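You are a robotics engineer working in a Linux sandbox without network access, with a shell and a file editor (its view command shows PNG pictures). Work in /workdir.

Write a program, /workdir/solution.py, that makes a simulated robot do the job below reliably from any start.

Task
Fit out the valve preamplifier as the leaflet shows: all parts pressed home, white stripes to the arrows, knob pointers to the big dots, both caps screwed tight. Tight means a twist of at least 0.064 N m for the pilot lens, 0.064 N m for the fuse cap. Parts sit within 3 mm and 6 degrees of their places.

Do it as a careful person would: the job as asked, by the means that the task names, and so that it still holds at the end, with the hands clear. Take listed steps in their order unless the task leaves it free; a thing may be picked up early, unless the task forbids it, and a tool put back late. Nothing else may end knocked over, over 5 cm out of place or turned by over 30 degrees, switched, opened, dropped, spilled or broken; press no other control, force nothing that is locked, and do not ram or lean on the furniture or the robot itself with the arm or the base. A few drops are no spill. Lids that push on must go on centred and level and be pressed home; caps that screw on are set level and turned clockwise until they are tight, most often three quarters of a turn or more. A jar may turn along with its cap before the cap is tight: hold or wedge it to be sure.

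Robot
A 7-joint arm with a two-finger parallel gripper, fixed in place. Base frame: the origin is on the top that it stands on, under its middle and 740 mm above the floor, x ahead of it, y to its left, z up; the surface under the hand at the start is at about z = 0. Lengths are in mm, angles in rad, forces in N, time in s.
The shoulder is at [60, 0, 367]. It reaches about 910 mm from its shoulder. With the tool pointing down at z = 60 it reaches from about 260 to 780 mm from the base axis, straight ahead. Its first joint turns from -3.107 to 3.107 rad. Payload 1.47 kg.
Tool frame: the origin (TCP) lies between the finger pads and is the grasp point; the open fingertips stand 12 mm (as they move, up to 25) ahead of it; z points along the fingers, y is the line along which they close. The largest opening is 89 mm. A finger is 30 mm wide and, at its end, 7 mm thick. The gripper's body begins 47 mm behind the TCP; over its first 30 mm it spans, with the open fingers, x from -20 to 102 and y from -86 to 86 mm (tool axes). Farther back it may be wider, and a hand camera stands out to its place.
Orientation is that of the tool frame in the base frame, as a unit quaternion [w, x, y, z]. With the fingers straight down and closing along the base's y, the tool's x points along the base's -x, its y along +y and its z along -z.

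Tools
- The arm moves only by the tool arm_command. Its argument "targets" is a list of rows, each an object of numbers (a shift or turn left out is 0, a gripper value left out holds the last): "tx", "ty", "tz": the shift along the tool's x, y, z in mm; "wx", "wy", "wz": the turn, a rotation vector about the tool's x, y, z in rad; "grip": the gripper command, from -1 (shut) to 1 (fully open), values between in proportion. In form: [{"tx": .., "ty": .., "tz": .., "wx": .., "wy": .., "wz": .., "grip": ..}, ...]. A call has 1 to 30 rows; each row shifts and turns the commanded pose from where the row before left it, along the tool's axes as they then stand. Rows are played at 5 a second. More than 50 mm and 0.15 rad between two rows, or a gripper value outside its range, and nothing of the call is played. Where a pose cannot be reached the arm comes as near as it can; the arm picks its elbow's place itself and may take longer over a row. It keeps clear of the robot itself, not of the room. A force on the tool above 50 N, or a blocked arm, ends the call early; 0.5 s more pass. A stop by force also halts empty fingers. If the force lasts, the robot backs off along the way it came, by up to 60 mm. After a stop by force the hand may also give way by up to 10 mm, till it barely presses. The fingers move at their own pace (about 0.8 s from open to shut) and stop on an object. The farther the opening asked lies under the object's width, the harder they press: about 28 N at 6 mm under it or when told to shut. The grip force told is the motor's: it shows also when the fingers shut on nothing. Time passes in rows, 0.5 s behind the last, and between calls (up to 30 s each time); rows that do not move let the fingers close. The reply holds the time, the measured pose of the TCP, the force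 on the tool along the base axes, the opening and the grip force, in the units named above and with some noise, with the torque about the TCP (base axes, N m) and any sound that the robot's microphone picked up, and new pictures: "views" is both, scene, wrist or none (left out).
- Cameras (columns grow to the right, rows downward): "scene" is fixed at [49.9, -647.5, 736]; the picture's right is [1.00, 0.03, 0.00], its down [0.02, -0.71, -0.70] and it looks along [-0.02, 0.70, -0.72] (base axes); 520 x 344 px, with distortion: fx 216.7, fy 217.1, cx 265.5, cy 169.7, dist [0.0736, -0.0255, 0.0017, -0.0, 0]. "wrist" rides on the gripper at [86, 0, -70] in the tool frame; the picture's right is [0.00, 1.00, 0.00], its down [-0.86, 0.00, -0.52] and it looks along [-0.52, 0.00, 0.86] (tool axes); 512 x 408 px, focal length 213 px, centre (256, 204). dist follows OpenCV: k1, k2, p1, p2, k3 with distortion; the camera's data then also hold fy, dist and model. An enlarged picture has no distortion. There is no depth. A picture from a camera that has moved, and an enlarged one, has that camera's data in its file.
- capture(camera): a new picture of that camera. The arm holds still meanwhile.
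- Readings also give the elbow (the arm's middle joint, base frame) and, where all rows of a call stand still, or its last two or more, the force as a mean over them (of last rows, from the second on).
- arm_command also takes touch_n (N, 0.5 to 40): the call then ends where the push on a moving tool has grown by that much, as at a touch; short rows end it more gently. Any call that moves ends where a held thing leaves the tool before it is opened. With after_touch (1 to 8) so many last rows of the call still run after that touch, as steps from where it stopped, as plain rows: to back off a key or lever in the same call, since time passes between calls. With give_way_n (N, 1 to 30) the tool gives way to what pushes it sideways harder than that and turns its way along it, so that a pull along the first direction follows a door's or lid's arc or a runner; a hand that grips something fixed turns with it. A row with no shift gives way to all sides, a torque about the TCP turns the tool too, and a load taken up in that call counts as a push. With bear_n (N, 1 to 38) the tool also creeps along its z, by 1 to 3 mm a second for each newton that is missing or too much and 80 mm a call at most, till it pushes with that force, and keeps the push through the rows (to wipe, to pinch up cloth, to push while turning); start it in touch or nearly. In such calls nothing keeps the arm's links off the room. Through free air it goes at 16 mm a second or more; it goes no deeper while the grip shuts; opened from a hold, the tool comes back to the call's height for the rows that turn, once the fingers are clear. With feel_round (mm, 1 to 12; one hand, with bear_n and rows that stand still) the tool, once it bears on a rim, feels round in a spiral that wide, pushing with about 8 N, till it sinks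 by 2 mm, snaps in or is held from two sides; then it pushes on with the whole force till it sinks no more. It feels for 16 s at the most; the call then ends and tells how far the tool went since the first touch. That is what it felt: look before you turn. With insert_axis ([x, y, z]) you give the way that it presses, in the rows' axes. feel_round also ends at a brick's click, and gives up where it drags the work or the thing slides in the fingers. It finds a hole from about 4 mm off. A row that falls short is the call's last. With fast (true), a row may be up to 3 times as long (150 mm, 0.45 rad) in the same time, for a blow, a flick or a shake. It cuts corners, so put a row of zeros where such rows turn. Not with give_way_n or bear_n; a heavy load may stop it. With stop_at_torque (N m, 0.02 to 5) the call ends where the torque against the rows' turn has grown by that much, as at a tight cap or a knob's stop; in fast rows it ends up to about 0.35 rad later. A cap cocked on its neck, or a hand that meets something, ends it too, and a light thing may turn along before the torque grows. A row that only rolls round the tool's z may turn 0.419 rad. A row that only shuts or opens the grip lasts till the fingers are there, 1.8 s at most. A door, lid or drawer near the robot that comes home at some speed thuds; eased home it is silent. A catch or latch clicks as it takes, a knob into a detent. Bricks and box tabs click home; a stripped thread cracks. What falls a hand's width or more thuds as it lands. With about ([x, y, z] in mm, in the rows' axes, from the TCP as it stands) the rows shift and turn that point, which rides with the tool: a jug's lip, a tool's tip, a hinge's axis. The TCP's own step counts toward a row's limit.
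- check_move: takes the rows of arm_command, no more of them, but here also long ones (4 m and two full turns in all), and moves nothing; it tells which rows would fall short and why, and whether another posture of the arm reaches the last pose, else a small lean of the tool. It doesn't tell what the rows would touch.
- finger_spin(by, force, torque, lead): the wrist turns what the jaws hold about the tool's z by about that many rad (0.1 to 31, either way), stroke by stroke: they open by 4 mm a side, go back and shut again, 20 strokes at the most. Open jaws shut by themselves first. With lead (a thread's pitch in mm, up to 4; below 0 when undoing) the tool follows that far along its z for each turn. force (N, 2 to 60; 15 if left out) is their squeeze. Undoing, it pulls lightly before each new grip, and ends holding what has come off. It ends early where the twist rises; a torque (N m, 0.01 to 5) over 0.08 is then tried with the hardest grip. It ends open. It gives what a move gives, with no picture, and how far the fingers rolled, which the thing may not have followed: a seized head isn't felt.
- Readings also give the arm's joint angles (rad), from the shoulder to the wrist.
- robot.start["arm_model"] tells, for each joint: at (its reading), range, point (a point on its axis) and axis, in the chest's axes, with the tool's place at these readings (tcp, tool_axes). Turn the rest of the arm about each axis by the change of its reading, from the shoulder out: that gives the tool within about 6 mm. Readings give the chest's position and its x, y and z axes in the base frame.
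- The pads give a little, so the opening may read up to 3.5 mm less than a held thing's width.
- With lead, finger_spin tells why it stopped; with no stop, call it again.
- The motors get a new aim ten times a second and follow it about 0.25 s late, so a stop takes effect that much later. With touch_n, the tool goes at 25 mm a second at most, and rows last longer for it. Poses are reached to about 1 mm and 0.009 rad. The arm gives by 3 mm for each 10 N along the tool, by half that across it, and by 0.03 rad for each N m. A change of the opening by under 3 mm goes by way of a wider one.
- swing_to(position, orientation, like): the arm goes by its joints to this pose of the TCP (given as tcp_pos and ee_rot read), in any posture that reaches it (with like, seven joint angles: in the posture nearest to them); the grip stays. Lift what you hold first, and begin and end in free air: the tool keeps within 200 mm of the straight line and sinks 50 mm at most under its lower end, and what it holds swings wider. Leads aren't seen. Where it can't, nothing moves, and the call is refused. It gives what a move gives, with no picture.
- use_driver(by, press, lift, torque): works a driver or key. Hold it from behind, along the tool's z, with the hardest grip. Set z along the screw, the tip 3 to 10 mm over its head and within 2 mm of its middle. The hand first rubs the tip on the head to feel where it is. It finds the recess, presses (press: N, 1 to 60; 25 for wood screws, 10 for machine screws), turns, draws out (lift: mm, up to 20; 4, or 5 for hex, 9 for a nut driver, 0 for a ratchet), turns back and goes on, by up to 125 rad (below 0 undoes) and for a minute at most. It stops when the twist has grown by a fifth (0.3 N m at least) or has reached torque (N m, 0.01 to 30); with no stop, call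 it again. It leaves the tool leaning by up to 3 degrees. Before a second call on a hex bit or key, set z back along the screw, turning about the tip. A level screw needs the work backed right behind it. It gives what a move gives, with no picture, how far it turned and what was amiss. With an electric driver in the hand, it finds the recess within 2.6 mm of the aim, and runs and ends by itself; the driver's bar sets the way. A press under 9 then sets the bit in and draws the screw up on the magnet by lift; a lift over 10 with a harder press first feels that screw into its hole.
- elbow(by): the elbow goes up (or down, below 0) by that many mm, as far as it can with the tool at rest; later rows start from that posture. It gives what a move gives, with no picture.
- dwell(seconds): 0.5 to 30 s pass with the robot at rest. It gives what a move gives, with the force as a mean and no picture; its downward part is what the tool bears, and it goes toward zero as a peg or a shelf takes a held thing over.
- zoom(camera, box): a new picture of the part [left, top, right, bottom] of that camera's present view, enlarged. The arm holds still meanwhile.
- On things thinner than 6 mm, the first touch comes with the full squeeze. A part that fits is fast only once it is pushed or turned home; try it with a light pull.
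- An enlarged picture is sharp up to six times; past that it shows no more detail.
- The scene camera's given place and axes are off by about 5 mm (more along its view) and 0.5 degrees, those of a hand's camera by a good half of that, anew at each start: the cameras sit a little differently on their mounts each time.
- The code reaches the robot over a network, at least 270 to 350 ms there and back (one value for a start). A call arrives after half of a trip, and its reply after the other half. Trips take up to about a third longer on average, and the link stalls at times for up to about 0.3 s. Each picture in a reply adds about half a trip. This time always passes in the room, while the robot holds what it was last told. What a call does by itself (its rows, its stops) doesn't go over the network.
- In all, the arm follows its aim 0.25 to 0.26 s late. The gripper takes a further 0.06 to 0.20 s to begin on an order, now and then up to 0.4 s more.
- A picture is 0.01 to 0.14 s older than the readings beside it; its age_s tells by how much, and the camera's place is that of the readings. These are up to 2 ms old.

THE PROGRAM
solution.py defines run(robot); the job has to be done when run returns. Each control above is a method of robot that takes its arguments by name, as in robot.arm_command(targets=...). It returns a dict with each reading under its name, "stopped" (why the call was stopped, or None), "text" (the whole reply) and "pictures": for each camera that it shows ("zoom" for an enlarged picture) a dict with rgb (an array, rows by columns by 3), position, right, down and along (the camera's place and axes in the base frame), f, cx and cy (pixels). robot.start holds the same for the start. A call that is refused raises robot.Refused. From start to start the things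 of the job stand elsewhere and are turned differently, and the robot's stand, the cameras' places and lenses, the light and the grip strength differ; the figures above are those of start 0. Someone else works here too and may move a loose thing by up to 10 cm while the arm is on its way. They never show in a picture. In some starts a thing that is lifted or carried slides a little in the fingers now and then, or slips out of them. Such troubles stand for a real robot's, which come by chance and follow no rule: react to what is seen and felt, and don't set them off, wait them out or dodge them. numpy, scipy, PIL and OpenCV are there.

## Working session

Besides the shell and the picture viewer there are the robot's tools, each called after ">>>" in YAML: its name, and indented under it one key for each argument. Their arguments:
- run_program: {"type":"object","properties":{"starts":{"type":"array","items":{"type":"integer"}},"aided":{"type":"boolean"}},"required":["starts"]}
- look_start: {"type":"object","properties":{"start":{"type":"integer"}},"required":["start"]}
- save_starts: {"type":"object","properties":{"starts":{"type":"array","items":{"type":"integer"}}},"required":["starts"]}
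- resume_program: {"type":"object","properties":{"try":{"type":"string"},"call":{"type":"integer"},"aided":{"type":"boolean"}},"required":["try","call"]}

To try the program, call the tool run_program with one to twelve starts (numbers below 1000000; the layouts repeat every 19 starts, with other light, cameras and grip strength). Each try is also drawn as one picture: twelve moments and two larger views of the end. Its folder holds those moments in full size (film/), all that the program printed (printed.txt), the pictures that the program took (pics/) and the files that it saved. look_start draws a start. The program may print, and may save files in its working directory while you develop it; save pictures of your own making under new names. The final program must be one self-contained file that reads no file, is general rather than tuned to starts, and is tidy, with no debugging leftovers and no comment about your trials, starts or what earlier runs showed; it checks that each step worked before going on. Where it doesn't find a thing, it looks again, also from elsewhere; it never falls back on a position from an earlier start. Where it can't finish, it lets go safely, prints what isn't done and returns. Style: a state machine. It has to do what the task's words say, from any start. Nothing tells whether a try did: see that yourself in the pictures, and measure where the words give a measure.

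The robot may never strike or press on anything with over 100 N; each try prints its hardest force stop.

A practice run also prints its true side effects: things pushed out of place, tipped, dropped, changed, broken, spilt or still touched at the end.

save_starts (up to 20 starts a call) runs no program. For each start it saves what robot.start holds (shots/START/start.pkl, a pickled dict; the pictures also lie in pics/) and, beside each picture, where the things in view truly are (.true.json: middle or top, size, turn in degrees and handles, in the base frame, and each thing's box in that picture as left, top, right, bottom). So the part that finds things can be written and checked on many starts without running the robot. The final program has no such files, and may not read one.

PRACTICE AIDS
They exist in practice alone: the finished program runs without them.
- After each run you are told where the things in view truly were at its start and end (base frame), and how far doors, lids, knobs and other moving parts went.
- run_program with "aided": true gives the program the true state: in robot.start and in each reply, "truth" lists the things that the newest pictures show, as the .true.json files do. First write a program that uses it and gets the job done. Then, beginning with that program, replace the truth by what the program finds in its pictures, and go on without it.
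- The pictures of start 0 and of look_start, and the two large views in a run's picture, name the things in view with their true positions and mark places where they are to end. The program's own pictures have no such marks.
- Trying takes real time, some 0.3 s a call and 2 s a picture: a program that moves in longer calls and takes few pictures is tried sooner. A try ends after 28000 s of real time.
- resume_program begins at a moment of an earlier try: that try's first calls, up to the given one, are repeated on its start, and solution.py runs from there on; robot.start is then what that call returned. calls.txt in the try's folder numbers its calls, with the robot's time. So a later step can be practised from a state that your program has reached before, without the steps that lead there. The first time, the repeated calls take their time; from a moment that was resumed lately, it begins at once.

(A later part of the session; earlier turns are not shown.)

```bash
cd /workdir; cat src/30_parts.py src/35_finding.py
```

```text
# --------------------------------------------------------------------- parts

class Shape:
    """A body of revolution round z, with its foot at z = 0.

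    outline lists (radius, height) from foot to top, creases the sharp rings, paints the stretches of
    surface (from, to, paint). waists are where the fingers may hold it (radius, from, to); mark is the
    course of its white line (from, to, width); core is what blocks the view where the outline is glass.
    """

    def __init__(self, outline, creases, paints, waists, mark=None, core=None):
        self.outline = np.array(outline, float)
        self.creases, self.paints, self.waists, self.mark = creases, paints, waists, mark
        self.radius, self.height = self.outline.max(0)
        self.has_pins = outline[0][1] > 0
        radii, heights = np.array(core or outline, float).T
        self.core = heights + 1e-4 * np.arange(len(heights)), radii
        self.stencils = {}

    def skin(self):
        """Points all over it."""
        outline = np.r_[[(0, 0), (9.7, 1), (9.7, 13.5)], self.outline[1:]] if self.has_pins else self.outline
        rings = np.concatenate([np.linspace(a, b, int(norm(b - a) / 4) + 2) for a, b in zip(outline, outline[1:])])
        return (rings[:, :1, None] * level(np.arange(12) * np.pi / 6) + rings[:, 1:, None] * Z).reshape(-1, 3)

    def visible(self, points, eye):
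        path = points[:, None] + np.geomspace(0.7, 110, 24)[:, None] * unit(eye - points)[:, None]
        return np.all(norm(path[..., :2]) > np.interp(path[..., 2], *self.core, left=0, right=0) - 0.35, 1)

    def edges(self, eye, spacing=1.6):
        """Points and tangents of the edges that show from this place."""
        off, side = norm(eye[:2]) + 1e-6, heading_of(eye)
        starts, ends = self.outline[:-1], self.outline[1:]
        normals = unit(ends - starts)[:, ::-1] * vec(1, -1)
        found = []

        def facing(normal, radius, height, angles):
            return normal[0] * (off * np.cos(angles) - radius) + normal[1] * (eye[2] - height) > 0

        def ring(radius, height, keep=None):
            angles = np.linspace(-np.pi, np.pi, int(2 * np.pi * radius / spacing) + 4, endpoint=False)
            angles = side + (angles if keep is None else angles[keep(angles)])
            found.append(np.c_[radius * level(angles) + height * Z, level(angles + np.pi / 2)])

        for (radius, height), end, normal in zip(starts, ends, normals):
            cosine = (radius * normal[0] - normal[1] * (eye[2] - height)) / (normal[0] * off + 1e-9)
            if abs(cosine) < 1:
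                count = int(norm(end - (radius, height)) / spacing * off / norm(eye - height * Z)) + 1
                line = (radius, height) + np.outer((np.arange(count) + 0.5) / count, end - (radius, height))
                for way in level(side + np.arccos(cosine) * vec(-1, 1)):
                    tangent = -normal[1] * way + normal[0] * Z
                    found.append(np.c_[np.outer(line[:, 0], way) + np.outer(line[:, 1], Z), np.tile(tangent, (count, 1))])
        for (radius, height), below, above in zip(starts[1:], normals, normals[1:]):
            if (radius, height) not in self.creases:
                ring(radius, height, lambda a: facing(below, radius, height, a) != facing(above, radius, height, a))
        for radius, height in self.creases:
            ring(radius, height)
        found = np.concatenate(found)
        found = found[self.visible(found[:, :3], eye)]
        return found[:, :3], found[:, 3:]

    def patches(self, eye, count):
        """For each paint, points on it that face this place; none where it does not show."""
        shares, angles = (np.arange(160) * 0.618) % 1, np.linspace(0, 2 * np.pi, 160)
        found = []
        for start, end, _ in self.paints:
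            way = np.subtract(end, start)
            radius, height = (start + np.outer(0.15 + 0.7 * shares, way)).T
            points = radius[:, None] * level(angles) + height[:, None] * Z
            normals = unit(way[1] * level(angles) - way[0] * Z)
            points = points[(np.sum(normals * unit(eye - points), 1) > 0.3) & self.visible(points, eye)]
            found.append(points[np.linspace(0, len(points) - 1, count).astype(int)] if len(points) > 12 else None)
        return found

    def halo(self, eye, count):
        """Points that show a little outside its outline."""
        rings = np.concatenate([circle(0, 0, height, radius + 0.1)[:, :3] for radius, height in self.outline])
        frame = Pose(Z * self.height / 2, axes_from(eye - Z * self.height / 2, Z))
        local, distance = frame.into(rings), norm(eye - frame.p)
        flat = local * (distance / (distance - local[:, 2:])) * vec(1, 1, 0)
        ways = level(np.linspace(0, 2 * np.pi, count, endpoint=False))
        return frame.out(flat[np.argmax(ways @ flat.T, 1)] + 5 * ways)

    def stencil(self, slant, distance, count):
        """Edges, halo and paints in fixed numbers, as seen from this angle to the axis; and which paints show."""
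        key = slant, distance, count
        if key not in self.stencils:
            eye = self.height / 2 * Z + distance * vec(np.sin(slant), 0, np.cos(slant))
            points, tangents = self.edges(eye)
            some = np.linspace(0, len(points) - 1, count).astype(int)
            patches = self.patches(eye, count // 6)
            shown = [k for k, patch in enumerate(patches) if patch is not None]
            points = np.concatenate([points[some] + 0.3 * tangents[some], points[some], self.halo(eye, count // 6)]
                                    + [patches[k] for k in shown])
            self.stencils[key] = np.c_[points, np.ones(len(points))].T.astype(np.float32), shown
        return self.stencils[key]


def valve(base, glass, micas, colour):
    foot, top = [(0, 13.5), (base, 13.5), (base, 34)], glass[-1][1]
    straight = [height for radius, height in glass if radius == max(glass)[0]]
    return Shape(foot + glass, foot[1:] + [(11.3, height) for height in micas],
                 [((base, 13.5), (base, 34), colour), ((11, micas[0]), (11, micas[1]), "smoke"), ((11.3, top - 8), (2, top - 2), "smoke")],
                 [(max(glass)[0], *straight), (base, 13.5, 34)], ((base, 15), (base, 32.5), 4.2), foot + [(11, 34), (11, top - 8), (0, top - 2)])


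def transformer(colour):
    return Shape([(0, 13.5), (16, 13.5), (16, 25), (17.4, 25), (17.4, 68.8), (16.2, 70), (0, 70)],
                 [(16, 13.5), (17.4, 25), (17, 69.6)],
                 [((17.4, 25), (17.4, 69), colour), ((16, 70), (0, 70), colour), ((16, 13.5), (16, 25), "black")],
                 [(17.4, 25, 68)], ((17.4, 28), (17.4, 66), 4.2))


def knob(colour, top):
    return Shape([(0, 0), (14.4, 0), (14.4, 1.2), (11, 2.8), (10.6, 19.5), (9.8, 20.3), (0, 20.3)],
                 [(14.4, 1.2), (10.2, 20)],
                 [((14.4, 1.3), (11, 2.9), colour), ((11, 3), (10.6, 19.5), colour), ((9.8, 20.3), (0, 20.3), top)],
                 [(11, 4, 19.5)], ((9.2, 20.3), (3.5, 20.3), 2.0))


SHAPES = {
    "power valve": valve(16, [(15, 34), (18.4, 41), (18.4, 93), (13.5, 102), (7, 105.3), (0, 106)], (41.5, 90), "ebony"),
    "rectifier": valve(15.8, [(14, 34), (14, 83), (12.2, 88), (7, 92), (0, 93)], (41, 77), "red"),
    "pre valve": valve(15.8, [(14, 34), (14, 67), (12.2, 72), (7, 76), (0, 77)], (40.6, 61), "brown"),
    "shield": Shape([(0, 0), (19.7, 0), (19.7, 84.5), (17.7, 86.3), (0, 86.3)], [(19.7, 0), (17.7, 86.3), (7.9, 86.3)],
                    [((19.7, 0), (19.7, 84), "mirror"), ((17.7, 86.3), (7.9, 86.3), "steel"), ((7.9, 86.3), (0, 86.3), "smoke")],
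                    [(19.7, 20, 84)]),
    "input transformer": transformer("green"),
    "output transformer": transformer("blue"),
    "black knob": knob("black", "gloss"),
    "red knob": knob("red", "pink"),
    "bulb": Shape([(0, 0), (4.5, 0), (4.5, 13.5), (5.5, 19), (5.5, 23), (3.6, 26.8), (0, 28)], [(4.5, 0), (4.5, 13.5)],
                  [((4.5, 0), (4.5, 13.5), "brass"), ((5.3, 24), (1.5, 28.4), "cream")], [(5.5, 18, 24)]),
    "fuse": Shape([(0, 0), (3, 0), (3, 32), (0, 32)], [(3, 0), (3, 26), (3, 32)],
                  [((3, 12), (3, 32), "glass")], [(3, 14, 32)]),
    "lens": Shape([(0, 0), (12.6, 0), (12.6, 17.5), (12.2, 17.5), (12.2, 24), (10, 28.3), (5.5, 31.2), (0, 32)],
                  [(12.6, 0), (12.4, 17.5)],
                  [((12.6, 0), (12.6, 17), "mirror"), ((12.2, 18), (12.2, 24), "red"), ((11, 27.8), (3, 32.8), "red")], [(12.4, 2, 24)]),
    "fuse cap": Shape([(0, 0), (11.6, 0), (11.6, 22.8), (10.4, 24), (0, 24)], [(11.6, 0), (10.4, 24)],
                      [((11.6, 0), (11.6, 22), "black"), ((10.4, 24), (0, 24), "gloss")], [(11.5, 2, 23)]),
}


# ------------------------------------------------------------- finding parts

TINT_LOW, TINT_STEP, TINT_COUNT = vec(-1.2, -1.5, -2.8), vec(0.025, 0.025, 0.2), (140, 110, 22)


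@lru_cache(None)
def paint_table():
    """For each tint: how like each paint it is, and last, how like the bench or the blocks."""
    tints = np.float32(TINT_LOW + TINT_STEP * np.indices(TINT_COUNT).reshape(3, -1, 1).transpose(1, 2, 0))
    strange = strangeness(tints)
    layers = [likeness(tints, paint) * (1 if paint in MIRRORS else strange) for paint in PAINTS]
    return np.array([(127 * layer[:, 0]).astype(np.int8) for layer in layers + [np.maximum(1 - strange, likeness(tints, "wood"))]])


class Clues:
    """A picture's edges and tints, in a form against which many guesses are scored quickly."""

    def __init__(self, picture, screens):
        self.picture = picture
        columns, rows = np.meshgrid(*(np.linspace(0, size - 1, int(size) // 3) for size in picture.size))
        depths = first_entry(picture.camera.p, np.stack([columns, rows, 1 + 0 * rows], -1) @ np.linalg.inv(picture.matrix).T, screens)
        depths = cv2.resize(np.minimum(depths + 4, 9999).astype(np.int16), picture.size.astype(int), interpolation=cv2.INTER_NEAREST)
        free, steps = picture.free(), np.round((picture.tints() - TINT_LOW) / TINT_STEP).astype(np.int32)
        self.tints = np.ravel_multi_index(cv2.split(steps), TINT_COUNT, "clip").astype(np.int32).ravel()
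        self.cosine, self.sine = ((127 * layer).astype(np.int8).ravel() for layer in cv2.split(picture.edges(1.7)))
        self.depths = (depths * free).astype(np.int16).ravel()

    def foreign(self):
        """Near 1 where the picture shows neither the bench nor a block."""
        return 1 - paint_table()[-1][self.tints].reshape(self.picture.rgb.shape[:2]) / np.float32(127)

    def tally(self, shape, feet, axes, count, totals):
        """Adds for each guess how well its edges, its halo and each of its paints agree, and how much of each shows."""
        picture, camera, middles = self.picture, self.picture.camera, feet + axes * shape.height / 2
        chosen = np.flatnonzero(picture.inside(picture.project(middles), -10))
        if not len(chosen):
            return
        sights = camera.p - middles[chosen]
        views = 100 * np.round(angle_between(sights, axes[chosen]) / 0.12) + np.round(np.log(norm(sights)) / 0.5)
        lens = np.array([[1, 0, 0.5], [0, 1, 0.5], [0, 0, 1]]) @ picture.matrix
        across = unit(np.cross(axes[chosen], sights))
        frames = np.float32(np.stack([np.cross(across, axes[chosen]), across, axes[chosen], feet[chosen] - camera.p]) @ lens.T)
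        width, height = picture.size.astype(np.int32)
        for view in np.unique(views):
            stencil, shown = shape.stencil(0.12 * (view // 100), np.exp(0.5 * (view % 100)), count)
            layers = np.repeat([-1] + [list(PAINTS).index(shape.paints[k][2]) for k in shown], count // 6)
            starts = np.r_[0, count + np.arange(len(shown) + 1) * (count // 6)]
            sizes, group = np.diff(starts, append=count + len(layers)), np.flatnonzero(views == view)
            for some in np.array_split(group, len(group) // 1500 + 1):
                u, v, depth = frames[:, some].T @ stencil
                u, v = u / depth, v / depth
                du, dv = u[:, :count] - u[:, count:2 * count], v[:, :count] - v[:, count:2 * count]
                index = np.clip(v[:, count:], 0, height - 1).astype(np.int32) * width + np.clip(u[:, count:], 0, width - 1).astype(np.int32)
                rim, seen = index[:, :count], np.float32(depth[:, count:] < self.depths[index])
                agree = (self.cosine[rim] * (dv * dv - du * du) - self.sine[rim] * (2 * du * dv)) / (du * du + dv * dv + 1e-9)
                values = np.c_[agree, paint_table()[layers, self.tints[index[:, count:]]]] * seen / 127
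                sums = np.add.reduceat(np.stack([values, seen], 1), starts, 2) / sizes
                totals[np.ix_(chosen[some], (0, 1), [0, 1] + [k + 2 for k in shown])] += sums * sums[:, 1:, :1]


def agreements(shape, feet, axes, clues, count=36):
    totals = np.zeros((len(feet), 2, 2 + len(shape.paints)), np.float32)
    for one in clues:
        one.tally(shape, feet, axes, count, totals)
    return np.maximum(totals[:, 0], 0) / (totals[:, 1] + 1e-3), totals[:, 1] / (totals[:, 1] + 0.25)


def merits(shape, feet, axes, clues, count=36):
    """How well the pictures bear out these guesses, from 0 to 1."""
    values, seen = agreements(shape, feet, axes, clues, count)
    paints = np.exp((np.sum(seen[:, 2:] * np.log(values[:, 2:] + 0.03), 1) - 0.2) / (seen[:, 2:].sum(1) + 0.1))
    return seen[:, 0] * values[:, 0] * (0.6 + 0.4 * values[:, 1]) * paints ** 0.5


@dataclass(eq=False)
class Part:
    """A part; where it has a stripe or a pointer and that was seen, its x axis points to it."""
    kind: str
    pose: Pose
    merit: float = 0.0
    marked: bool = False
    sure: bool = False
    fallen: bool = False
    moves: int = 0

    @property
    def shape(self):
        return SHAPES[self.kind]

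    @property
    def axis(self):
        return self.pose.R[:, 2]

    @property
    def middle(self):
        return self.pose.out(Z * self.shape.height / 2)

    @property
    def stands(self):
        return self.axis[2] > 0.99

    @property
    def solid(self):
        return Cylinder(self.shape.radius, 0, self.shape.height, self.pose)

    def enters(self, other):
        spine = self.pose.out(np.outer(np.linspace(*self.shape.outline[[0, -1], 1] + vec(3, -3), 9), Z))
        return np.sort(other.solid.distance(spine))[1] < 0.3 * self.shape.radius

    def clashes(self, other):
        return norm(self.pose.p - other.pose.p) < 220 and (self.enters(other) or other.enters(self))

    def turned(self, angle):
        return replace(self, pose=self.pose @ upright(0 * Z, angle))


def polish(part, clues, steps):
    """Moves a guess uphill. One that does not stand may also lean and rise."""
    shape, middle, axis = part.shape, part.middle, part.axis
    sways = [0.0] if abs(axis[2]) > 0.999 else [-1.0, 0, 1]
    moves = np.array(list(product([-1.0, 0, 1], [-1.0, 0, 1], sways, sways, sways)))
    for step in steps:
        axes = unit(axis + moves[:, 3:] @ axes_from(axis, Z)[:, :2].T * 2 * step / shape.height)
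        middles = middle + step * moves[:, :3]
        scores = merits(shape, middles - axes * shape.height / 2, axes, clues, 72)
        middle, axis = middles[scores.argmax()], axes[scores.argmax()]
    return Part(part.kind, Pose(middle - axis * shape.height / 2, axes_from(axis, X)), scores.max())


def best_guesses(kind, lots, clues, count):
    """The best of many lots of feet and axes, each at a place of its own."""
    shape, hopeful = SHAPES[kind], []
    for feet, axes in lots:
        scores = merits(shape, feet, axes, clues)
        hopeful.append([column[scores > 0.03] for column in (feet, axes, scores)])
    feet, axes, scores = map(np.concatenate, zip(*hopeful))
    middles, found = feet + axes * shape.height / 2, []
    while len(found) < count and scores.any():
        best = scores.argmax()
        found.append(polish(Part(kind, Pose(feet[best], axes_from(axes[best], X))), clues, (1.5, 1.5, 0.75)))
        scores[(norm(middles - middles[best]) < 0.8 * shape.radius + 6) & (axes @ axes[best] > 0.5)] = 0
    return found


def refine(part, pictures, screens, reaches=(2.5, 1.5, 0.8, 0.5)):
    """Fits a part to close pictures; gives it anew, and the share of its edges that were met."""
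    slack = vec(4, 4, 0.3, 0.003, 0.003, 0) if abs(part.axis[2]) > 0.999 else vec(4, 4, 3, 0.1, 0.1, 0.1)
    pose, share = fit(part.shape.edges, part.pose, pictures, slack, reaches, screens)
    return replace(part, pose=pose), share


def mark_evidence(part, picture, screens, angles):
    """For each angle round a part: how much a picture shows a white line there, and how well it could."""
    part = replace(part, pose=fit(part.shape.edges, part.pose, [picture], vec(1, 1, 1, 0.002, 0.002, 0), (1, 0.6, 0.4), screens)[0])
    start, end, width = part.shape.mark
    radius, height = np.linspace(start, end, 12).T
    ways = level(angles[:, None, None] + np.outer(width / radius, (-0.85, -0.25, 0, 0.25, 0.85)))
    points = part.pose.out(radius[:, None, None] * ways + height[:, None, None] * Z)
    across, up = unit(np.subtract(end, start))
    normals, eye = (up * level(angles) - across * Z) @ part.pose.R.T, picture.camera.p
    pixels = picture.project(points)
    white = pick(picture.tones(max(0.1 * width * picture.scale(part.middle), 0.5)).min(-1), pixels)
    shown = (pick(picture.free(), pixels).min(-1) > 0.99) & ~hidden(points[:, :, 2], eye, screens)
    contrast = np.where(shown, white[..., 1:4].min(-1) - np.maximum(white[..., 0], white[..., 4]), np.nan)
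    contrast = np.take_along_axis(np.sort(contrast, 1), (0.3 * shown.sum(1)).astype(int)[:, None], 1)[:, 0]
    facing = np.sum(normals * unit(eye - points[:, 6, 2]), -1)
    dazzled = np.clip((5.55 - np.median(white[..., [0, 4]], (1, 2))) / 0.4, 0.1, 1)
    return np.nan_to_num(contrast), np.clip((facing - 0.2) / 0.4, 0, 1) * (shown.mean(1) > 0.6) * dazzled


def find_mark(part, pictures, screens):
    """The angle round a part's axis of its stripe or pointer, and how clearly that shows."""
    angles = np.arange(360) * DEG
    contrasts, weights = np.array([mark_evidence(part, picture, screens, angles) for picture in pictures]).transpose(1, 0, 2)
    score = np.sum(weights * np.sqrt(np.clip(contrasts, 0, 1)), 0) / (weights.sum(0) + 0.3)
    score = ndimage.uniform_filter1d(score, 3, mode="wrap")
    near = (score.argmax() + np.arange(-12, 13)) % 360
    return np.angle(np.sum(np.maximum(score[near] - 0.4 * score.max(), 0) * np.exp(1j * angles[near]))), score.max()
```

```bash
cd /workdir; cat src/45_workplace.py src/50_grips.py src/55_pushes.py
```

```text
# ----------------------------------------------------------------- workplace

@dataclass(eq=False)
class Seat:
    """A place for a part. Its foot first meets something at the height rim, and ends at the height home.

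    Where the fingers cannot follow it that far, they let go so many mm short and press it from above.
    """
    name: str
    kind: str
    place: tuple
    rim: float
    home: float
    facing: float = None
    screwed: bool = False
    short: float = 0.0

    @property
    def snaps(self):
        return not self.screwed and not self.short

    def part(self, chassis):
        """Its part as it is to sit, on a chassis with this pose."""
        return Part(self.kind, chassis @ upright((*self.place, self.home), self.facing or 0.0))

    def lack_of_room(self, chassis):
        """By how many mm it is too near the robot's base plate for its part, or for the fingers round that."""
        part = self.part(chassis)
        need = part.shape.radius + (30 if self.home + part.shape.height < 110 else 8)
        return max(need - BASE_PLATE.distance(part.pose.p) - 3, 0.0)


TO_ARROW, TO_BIG_DOT = -np.pi / 2, np.pi / 2


def socket(name, kind, index):
    return Seat(name, kind, SOCKETS[index], SOCKET_TOP, 56.0, TO_ARROW)


STEPS = [
    [socket("left power valve", "power valve", 0), socket("right power valve", "power valve", 1), socket("rectifier", "rectifier", 2)],
    [socket(f"{side} pre valve", "pre valve", 4 + k) for k, side in enumerate(("left", "middle", "right"))],
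    [Seat(f"{side} shield", "shield", SOCKETS[4 + k], 133.0, 54.3) for k, side in enumerate(("left", "middle", "right"))],
    [socket("input transformer", "input transformer", 3), socket("output transformer", "output transformer", 7)],
    [Seat(f"{name} knob", f"{colour} knob", place, 70.0, 56.2, TO_BIG_DOT)
     for name, colour, place in zip(("gain", "bass", "treble", "level"), ("black", "red", "red", "black"), SHAFTS)],
    [Seat("bulb", "bulb", LAMP, 69.0, 54.5), Seat("fuse", "fuse", FUSE_HOLDER, 75.0, 54.0, short=8.0)],
    [Seat("pilot lens", "lens", LAMP, 82.0, 62.3, screwed=True), Seat("fuse cap", "fuse cap", FUSE_HOLDER, 86.0, 69.9, screwed=True)],
]
SEATS = [seat for step in STEPS for seat in step]
RACK_DEPTH = RACK_TOP - 13.5


class Workplace:
    """What is known of the bench and of the things on it."""

    def __init__(self):
        self.chassis = self.rack = self.stand = self.leaflet = self.chart = self.bare = self.bench = None
        self.guesses, self.fitted, self.in_hand, self.chassis_home = [], [], None, None

    def fitted_part(self, seat):
        return seat.part(self.chassis.pose)

    def fitted_solids(self, chassis):
        return [seat.part(chassis).solid for seat in self.fitted]

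    def missing(self, kind):
        return sum(seat.kind == kind and seat not in self.fitted for seat in SEATS) - (kind == self.in_hand)

    def loose(self):
        """The likeliest guesses that agree with one another and with the number of parts."""
        chosen = []
        for part in sorted(self.guesses, key=lambda part: (part.sure, part.merit), reverse=True):
            if sum(other.kind == part.kind for other in chosen) < self.missing(part.kind) and \
                    not any(map(part.clashes, chosen)):
                chosen.append(part)
        return chosen

    def forget(self, part):
        """Drops a guess and its rivals."""
        self.guesses = [other for other in self.guesses if not other.clashes(part)]

    def note(self, part):
        """Puts a part that was seen from close by, or put down, in the place of its rivals."""
        self.forget(part)
        self.guesses.append(part)

    def unfitted(self, guesses):
        return [guess for guess in guesses if not any(guess.clashes(self.fitted_part(seat)) for seat in self.fitted)]

    def furniture(self):
        fixtures = [solid for fixture in (self.chassis, self.rack, self.stand) if fixture for solid in fixture.solids]
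        return ROBOT_SOLIDS + fixtures + (leaflet_solids(self.leaflet) if self.leaflet else [])

    def on_bench(self, points, margin):
        return self.chart.at(ndimage.distance_transform_edt(self.bench) * self.chart.cell, points) > margin

    def solids(self, without=()):
        if not self.chassis:
            return ROBOT_SOLIDS
        return self.furniture() + self.fitted_solids(self.chassis.pose) + [part.solid for part in self.loose() if part not in without]

    def screens(self, part):
        """What may stand between the camera and a part."""
        return [solid for solid in self.solids([part]) if solid.distance(part.middle) > 0.0]

    def take_stock(self, pictures):
        """Finds the furniture round the chassis, and the bare bench."""
        chart, screens = Chart(self.chassis.pose.p, 720, 4.0), self.chassis.solids[:2]
        self.chart, self.bare = chart, chart.mean(pictures, lambda picture: 1 - strangeness(picture.tints()), 0)
        self.bench = ndimage.binary_closing(ndimage.binary_opening(self.bare > 0.6, iterations=2), np.ones((3, 3)), 30)
        from_chassis = screens[0].distance(chart.points)
        self.rack = find_block(RACK_MARKS, pictures, chart, from_chassis > 50, screens)
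        from_rack = self.rack.solids[0].distance(chart.points) if self.rack else np.inf
        self.stand = find_block(STAND_MARKS, pictures, chart, (from_chassis > 10) & (from_rack > 10), screens)
        self.leaflet = find_leaflet(pictures, chart, self.bare, (from_chassis > 40) & (from_rack > 20))

    def block_for(self, kind):
        return self.rack if SHAPES[kind].has_pins else self.stand if kind == "fuse" else None

    def holes(self, kind):
        """Where the foot of such a part is when it stands in one of the blocks."""
        block = self.block_for(kind)
        places = [(*place, RACK_DEPTH) for place in RACK_HOLES] if block is self.rack else STAND_HOLES
        return block.pose.out(places) if block else np.zeros((0, 3))

    def search(self, pictures, kinds, middle, radius, fallen=False, count=5):
        """Guesses for these kinds of part within a circle. One that has fallen may rest anywhere, any way up."""
        chart, screens = Chart(middle, radius + 60, 3.0), [solid for solid in self.furniture() if solid.bound > 50]
        pictures = [picture.reduced(middle, 1.3) if radius < 100 else picture for picture in pictures]
        clues = {picture: Clues(picture, screens) for picture in pictures}
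        filled = lru_cache(None)(lambda z: chart.mean(pictures, lambda picture: clues[picture].foreign(), z))
        ground = Relief(self.furniture(), middle, radius + 60, 3.0, (0,))
        places = chart.points[norm((chart.points - middle)[..., :2]) < radius]
        places = places[(ground.height(places) < (115 if fallen else 21)) & (stretch(places) < 900)]
        places = places[(self.chart.at(self.bench, places) > 0.5) | (ground.height(places) > 0)]
        found, lots = [], np.array_split(places, len(places) // 6000 + 1)
        for kind in kinds:
            shape, holes = SHAPES[kind], self.holes(kind)
            holes = holes[norm((holes - middle)[:, :2]) < radius]
            found += best_guesses(kind, [(holes, np.tile(Z, (len(holes), 1)))], clues.values(), count)
            for axes in [[Z]] * (fallen or kind != "fuse") + [[-Z]] * fallen + [level(SIDES)] * (fallen or shape.has_pins):
                rests = (resting(shape, lot, np.array(axes), ground, lambda points, z: chart.at(filled(z), points)) for lot in lots)
                found += best_guesses(kind, rests, clues.values(), count)
        return self.unfitted(found)


def resting(shape, places, ways, ground, filled):
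    """Feet and axes of a part that rests at these places, its axis these ways, where the pictures show something."""
    axes, middles = np.repeat(ways, len(places), 0), np.tile(places, (len(ways), 1))
    floors = np.max([ground.height(middles + end * shape.height * axes) for end in (-0.25, 0, 0.25)], 0)
    rise = shape.radius if abs(ways[0, 2]) < 0.5 else shape.height / 2
    feet, raised = middles + np.outer(floors + rise, Z) - axes * shape.height / 2, floors > RACK_TOP
    for start, end, paint in shape.paints:
        if paint not in MIRRORS:
            along = (start[1] + end[1]) / 2
            kept = raised | (filled(feet + axes * along, 10 * round((rise + ways[0, 2] * (along - shape.height / 2)) / 10)) > 0.4)
            feet, axes, raised = feet[kept], axes[kept], raised[kept]
    return feet, axes


# ------------------------------------------------------------ choosing a grip

MARGINS, MARGIN_COSTS = (2, 4, 8, 14), (1.0, 0.35, 0.1, 0.0)
TAKE_GAPS, RELEASE_GAP = (7.0, 3.5), 3.5


@dataclass
class Grips:
    """Ways to hold a part at one width: the tool's places p and axes R in the part's frame, and how poor each hold is."""
    width: float
    p: np.ndarray
    R: np.ndarray
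    cost: np.ndarray

    def some(self, which):
        return Grips(self.width, self.p[which], self.R[which], self.cost[which])

    def around(self, pose, sides):
        """The tool's places and axes for each grip from each of these sides of a part."""
        axes = pose.R @ turn(np.outer(sides, Z))
        return pose.p + np.einsum("sij,gj->gsi", axes, self.p), axes @ self.R[:, None]


def contact_length(waist, tool):
    """Over how many mm the pads lie on this waist; their rims count less."""
    radius, low, high = waist
    x, _, z = tool.into(np.outer(np.arange(low + 0.5, high), Z)).T
    depth = fingertip(2 * radius) - z
    return np.sum(np.clip(np.min([16 - np.abs(x), depth, 39 - depth], 0) / 5, 0, 1))


@lru_cache(None)
def grips_of(shape, waist):
    radius, low, high = waist
    skin, heights, found = shape.skin(), np.linspace(low, high, min(int((high - low) / 2), 6) + 1), {}
    for slant, height, depth in product(np.arange(-135, 136, 15) * DEG, heights, (-10, -6, -3, 0, 3, 6, 10, 15)):
        axes = turn(Y * slant) @ STRAIGHT_DOWN
        tool = Pose(Z * height - axes[:, 2] * (fingertip(2 * radius) - depth), axes)
        contact, points = contact_length(waist, tool), tool.into(skin)
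        wide = points[np.abs(points[:, 1]) > radius + 0.5]
        if contact > 3 and min(solid.distance(points).min() for solid in HAND_BODY) > 4 and \
                all(np.all(solid.distance(wide) > 2) for solid in finger_solids(2 * radius)):
            found[(slant, *np.round(tool.p / 2))] = tool.p, tool.R, contact, abs(slant)
    p, R, contacts, slants = map(np.array, zip(*found.values()))
    loose = np.maximum(1 - contacts / min(26, contacts[slants == slants.min()].max()), 0)
    return Grips(2 * radius, p, R, 3 * loose ** 2 + 0.5 * slants + 0.3 * shape.waists.index(waist))


def way_out(R):
    """The steepest way along which the open pads slide off what is between them."""
    return unit(square_to(R[..., 1], Z))


def crampedness(room):
    return np.where(room > 0, np.interp(room, MARGINS, MARGIN_COSTS), np.inf)


def sides_of(pose):
    """Angles round a part, of which one points straight up if it lies."""
    return SIDES + heading_of(pose.R[2])


def cheapest(costs, count):
    """The flat indices of the lowest finite costs."""
    return np.argsort(costs, None)[:min(np.isfinite(costs).sum(), count)]


@dataclass
class Target:
    """Where a part is to be put: its pose at the end, and how much higher its foot first meets something."""
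    pose: Pose
    depth: float = 0.0
    cost: float = 0.0
    fixture: Fixture = None
    seat: Seat = None

    @property
    def keyed(self):
        return self.seat is not None and self.seat.facing is not None

    @property
    def screwed(self):
        return self.seat is not None and self.seat.screwed


@dataclass
class Plan:
    """The tool's poses for taking and putting a part, the part's pose in the end, its width, and the gap with which the fingers come."""
    take: Pose
    put: Pose
    goal: Pose
    width: float
    gap: float
    target: Target
    cost: float


def best_first(plans):
    return list(islice(unlike(sorted(plans, key=lambda plan: plan.cost), lambda plan: [plan.take, plan.put]), 8))


class Planner:
    """Chooses how to hold a part, and where to put it down if it cannot go to its seat in one move."""

    def __init__(self, place, part, solids=None):
        self.place, self.part, self.solids = place, part, solids or place.solids([part])

    def relief(self, pose):
        return Relief(self.solids, pose.p, 380, 1.0, MARGINS, 1.5)

    def costs(self, grips, pose, sides, gap):
        """How awkward and how cramped each grip is from each side; infinite where it cannot be taken."""
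        (p, R), relief = grips.around(pose, sides), self.relief(pose)
        costs, hand = strain(p, R), hand_points(round(grips.width), round(grips.width + 2 * gap))
        for points, out, weight in ((hand[::9], 0, 0.01), (hand, 0, 0.7), (hand, 30, 0.3)):
            left = np.isfinite(costs)
            costs[left] += weight * crampedness(relief.clearance(points, p[left] + out * way_out(R[left]), R[left]))
        return costs

    def put_costs(self, grips, target, sides):
        costs = self.costs(grips, target.pose, sides, RELEASE_GAP) + target.cost
        if target.screwed:
            relief, hand, spun = self.relief(target.pose), hand_points(round(grips.width + 9)), wrist_axes(0.0, SIDES, 0 * Z)
            for k, (p, R) in enumerate(zip(grips.p, grips.R)):
                costs[k] += crampedness(R[2, 2] < -0.997 and relief.clearance(hand, np.tile(target.pose.out(p - 4 * Z), (36, 1)), spun).min())
        return costs

    def onward(self, grips, takes, gaps, sides, targets):
        """The best plans that begin with these grips, given what it costs to take each from each side."""
        found = []
        for target in targets:
            put_sides = sides if target.keyed else sides_of(target.pose)
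            puts = self.put_costs(grips, target, put_sides)
            ends = np.indices(takes.shape)[1] if target.keyed else np.repeat(puts.argmin(1)[:, None], len(sides), 1)
            costs = takes + np.take_along_axis(puts, ends, 1)
            for k, side in zip(*np.unravel_index(cheapest(costs, 60), costs.shape)):
                take, put = (pose @ upright(0 * Z, angle) @ Pose(grips.p[k], grips.R[k])
                             for pose, angle in ((self.part.pose, sides[side]), (target.pose, put_sides[ends[k, side]])))
                found.append(Plan(take, put, put @ take.inverse() @ self.part.pose, grips.width, gaps[k, side], target, costs[k, side]))
        return found

    @cached_property
    def takes(self):
        """For each waist, the grips that can be taken best, with their costs and gaps from each side."""
        found = []
        for waist in self.part.shape.waists:
            grips = grips_of(self.part.shape, waist)
            costs = np.array([self.costs(grips, self.part.pose, sides_of(self.part.pose), gap) + 0.4 * k for k, gap in enumerate(TAKE_GAPS)])
            gaps, costs = np.take(TAKE_GAPS, costs.argmin(0)), costs.min(0) + grips.cost[:, None]
            best = cheapest(costs.min(1), 150)
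            found += [(grips.some(best), costs[best], gaps[best])] * (len(best) > 0)
        return found

    @property
    def take_cost(self):
        return min([costs.min() for _, costs, _ in self.takes], default=np.inf)

    def plans(self, targets):
        """Plans for moving the part to one of these targets, the best first."""
        return best_first(plan for takes in self.takes for plan in self.onward(*takes, sides_of(self.part.pose), targets))

    def plans_as_held(self, tool, width, targets):
        """The same for a part that the tool, at this pose, already holds."""
        grip, nothing = self.part.pose.inverse() @ tool, np.zeros((1, 1))
        return best_first(self.onward(Grips(width, grip.p[None], grip.R[None], nothing[0]), nothing, nothing, nothing[0], targets))

    def free_spots(self, count):
        """Places on the bare bench with much room round them, in easy reach and not far from the part."""
        points = self.place.chart.points[::3, ::3].reshape(-1, 3)
        points = points[self.place.on_bench(points, 90) & (np.abs(stretch(points) - 480) < 170) & (np.abs(bearing(points)) < 2)]
        room = np.min([solid.distance(points + Z * 10) for solid in self.solids], 0)
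        worth = np.minimum(room, 130) - 0.15 * np.abs(stretch(points) - 500) - 0.04 * norm(points - self.part.middle)
        spots = []
        for k in np.argsort(-worth):
            if len(spots) < count and room[k] > 45 and all(norm(points[k] - spot) > 90 for spot in spots):
                spots.append(points[k])
        return spots

    def standing_targets(self):
        """Free holes of the blocks and free spots on the bench."""
        holes = [hole for hole in self.place.holes(self.part.kind) if all(solid.distance(hole + Z * 38) > 22 for solid in self.solids)]
        holes.sort(key=lambda hole: abs(stretch(hole) - 520))
        targets = [Target(upright(hole), 13.5, 1.2, self.place.block_for(self.part.kind)) for hole in holes[:4]]
        return targets + [Target(upright(spot), cost=2.0 if targets else 1.2) for spot in self.free_spots(2)]

    def lying_targets(self):
        """Ways to lay the part on the bench from which it can be stood up well."""
        shape = self.part.shape
        return [Target(Pose(spot + Z * shape.radius - axis * shape.height / 2, axes_from(axis, Z)), cost=2.4)
                for spot in self.free_spots(2) for axis in level(bearing(spot) + vec(-90, -60, 60, 90) * DEG)]


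def seat_target(place, seat):
    return Target(place.fitted_part(seat).pose.shifted(Z * seat.short), seat.rim - seat.home - seat.short, 0.0, place.chassis, seat)


def hemmed_in_later(place):
    """The loose parts that are much harder to take once the chassis has filled up to their step."""
    found = []
    for part in place.loose():
        last = max(k for k, step in enumerate(STEPS) if any(seat.kind == part.kind for seat in step))
        fitted = [place.fitted_part(seat).solid for step in STEPS[:last + 1] for seat in step]
        later = Planner(place, part, place.furniture() + fitted).take_cost
        if later > 3 and later > Planner(place, part, place.furniture()).take_cost + 1.5:
            found.append(part)
    return found


# ------------------------------------------------------------ choosing a push

PUSH_LEANS = np.array([0 * Z] + [slant * level(side) for slant in (0.3, 0.6, 0.8) for side in np.arange(8) * np.pi / 4])
CHASSIS_LEEWAY = 42.0


@dataclass
class Push:
    """A push with the shut fingers: the tool's pose before they touch, its shift from there, and where the thing is to end."""
    start: Pose
    shift: np.ndarray
    outcome: Pose
    cost: float


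def push_at(body, others, point, way, length, heights, outcome, cost):
    """The best ways to push a body, on the line through this point of it, with the fingertips at one of these heights."""
    hand, side = hand_points(SHUT), bearing(point)
    leans, quarters, heights = map(np.array, zip(*product(PUSH_LEANS, range(4), heights)))
    R = wrist_axes(side, heading_of(way) - side + quarters * np.pi / 2, leans)
    p = point * vec(1, 1, 0) + np.outer(heights, Z) - 150 * way - fingertip(SHUT) * R[..., 2]
    gaps = body.entry(p[:, None] + hand @ R.transpose(0, 2, 1), way)
    by_the_tips = np.isfinite(gaps.min(1)) & (hand[gaps.argmin(1), 2] > 0)
    p = p + np.outer(np.where(by_the_tips, gaps.min(1) - 5, 0), way)
    shift, relief = way * (length + 5), Relief(others, point, 380, 1.0, MARGINS, 1.5)
    costs = np.where(by_the_tips, cost + 0.02 * heights + 0.3 * norm(leans) + 0.2 * (quarters % 2 == 0), np.inf)
    for stop in (p - 40 * R[..., 2], p, p + shift / 2, p + shift):
        costs += 0.3 * (strain(stop, R) + crampedness(relief.clearance(hand, stop, R)))
    return [Push(Pose(p[k], R[k]), shift, outcome, costs[k]) for k in cheapest(costs, 3)]


def slides_freely(place, skin, start, outcome, others):
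    """Whether a thing with these points on it stays on the bench and gets no nearer to anything that it nearly touches."""
    rooms = np.array([[solid.distance(start.blend(outcome, share).out(skin)).min() for solid in others] for share in np.linspace(0, 1, 4)])
    return place.on_bench(outcome.p, 40) and np.all(rooms > np.minimum(rooms[0] - 0.5, 4))


def part_pushes(place, part):
    """Pushes that bring a part to where it can be taken, the best first."""
    others, top, found = place.solids([part]), 2 * part.middle[2], []
    heights = [height for height in (6, 13, 21, 29) if height < (max(0.3 * top, 7) if part.stands else top - 4)]
    ways = level(SIDES[::4] if part.stands else heading_of(part.axis) + np.arange(4) * np.pi / 2)
    for way, length in product(ways, (18, 35, 60)):
        outcome = part.pose.shifted(way * length)
        if heights and slides_freely(place, part.shape.skin(), part.pose, outcome, others):
            pushes = push_at(part.solid, others, part.middle, way, length, heights, outcome, length / 200)
            then = Planner(place, replace(part, pose=outcome), others).take_cost if pushes else np.inf
            found += [replace(push, cost=push.cost + then) for push in pushes if then < np.inf]
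    return sorted(found, key=lambda push: push.cost)


def chassis_pushes(place):
    """Pushes that bring the open seats away from the robot's base plate, the best first."""
    def lack(pose):
        return max(seat.lack_of_room(pose) for seat in SEATS if seat not in place.fitted)

    pose, (body, *_), found = place.chassis.pose, place.chassis.solids, []
    others = [solid for solid in place.solids() if norm(solid.pose.p - body.pose.p) > 0]
    beside = [solid for solid in others if solid is not BASE_PLATE and body.distance(solid.pose.p * vec(1, 1, 0) + Z) > 0]
    for mark, length in product(rectangle(165, 100, 0, 25.0), (8, 15, 24)):
        point, way = pose.out(mark[:3]), pose.R @ np.cross(Z, mark[3:])
        lever = np.cross(point - pose.p, way)[2]
        outcome = pose.nudged(length / (1 + (lever / 130) ** 2) * np.r_[way, Z * lever / 130 ** 2])
        moved, turned = place.chassis_home.gap(outcome)
        if lack(outcome) < 0.8 * lack(pose) - 1 and moved < CHASSIS_LEEWAY and turned < 20 * DEG and \
                slides_freely(place, rectangle(165, 100, 10)[:, :3], pose, outcome, beside):
            found += push_at(body, others, point, way, length, (25, 42), outcome, 0.2 * lack(outcome) + 0.02 * moved + abs(lever) / 200)
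    return sorted(found, key=lambda push: push.cost)
```

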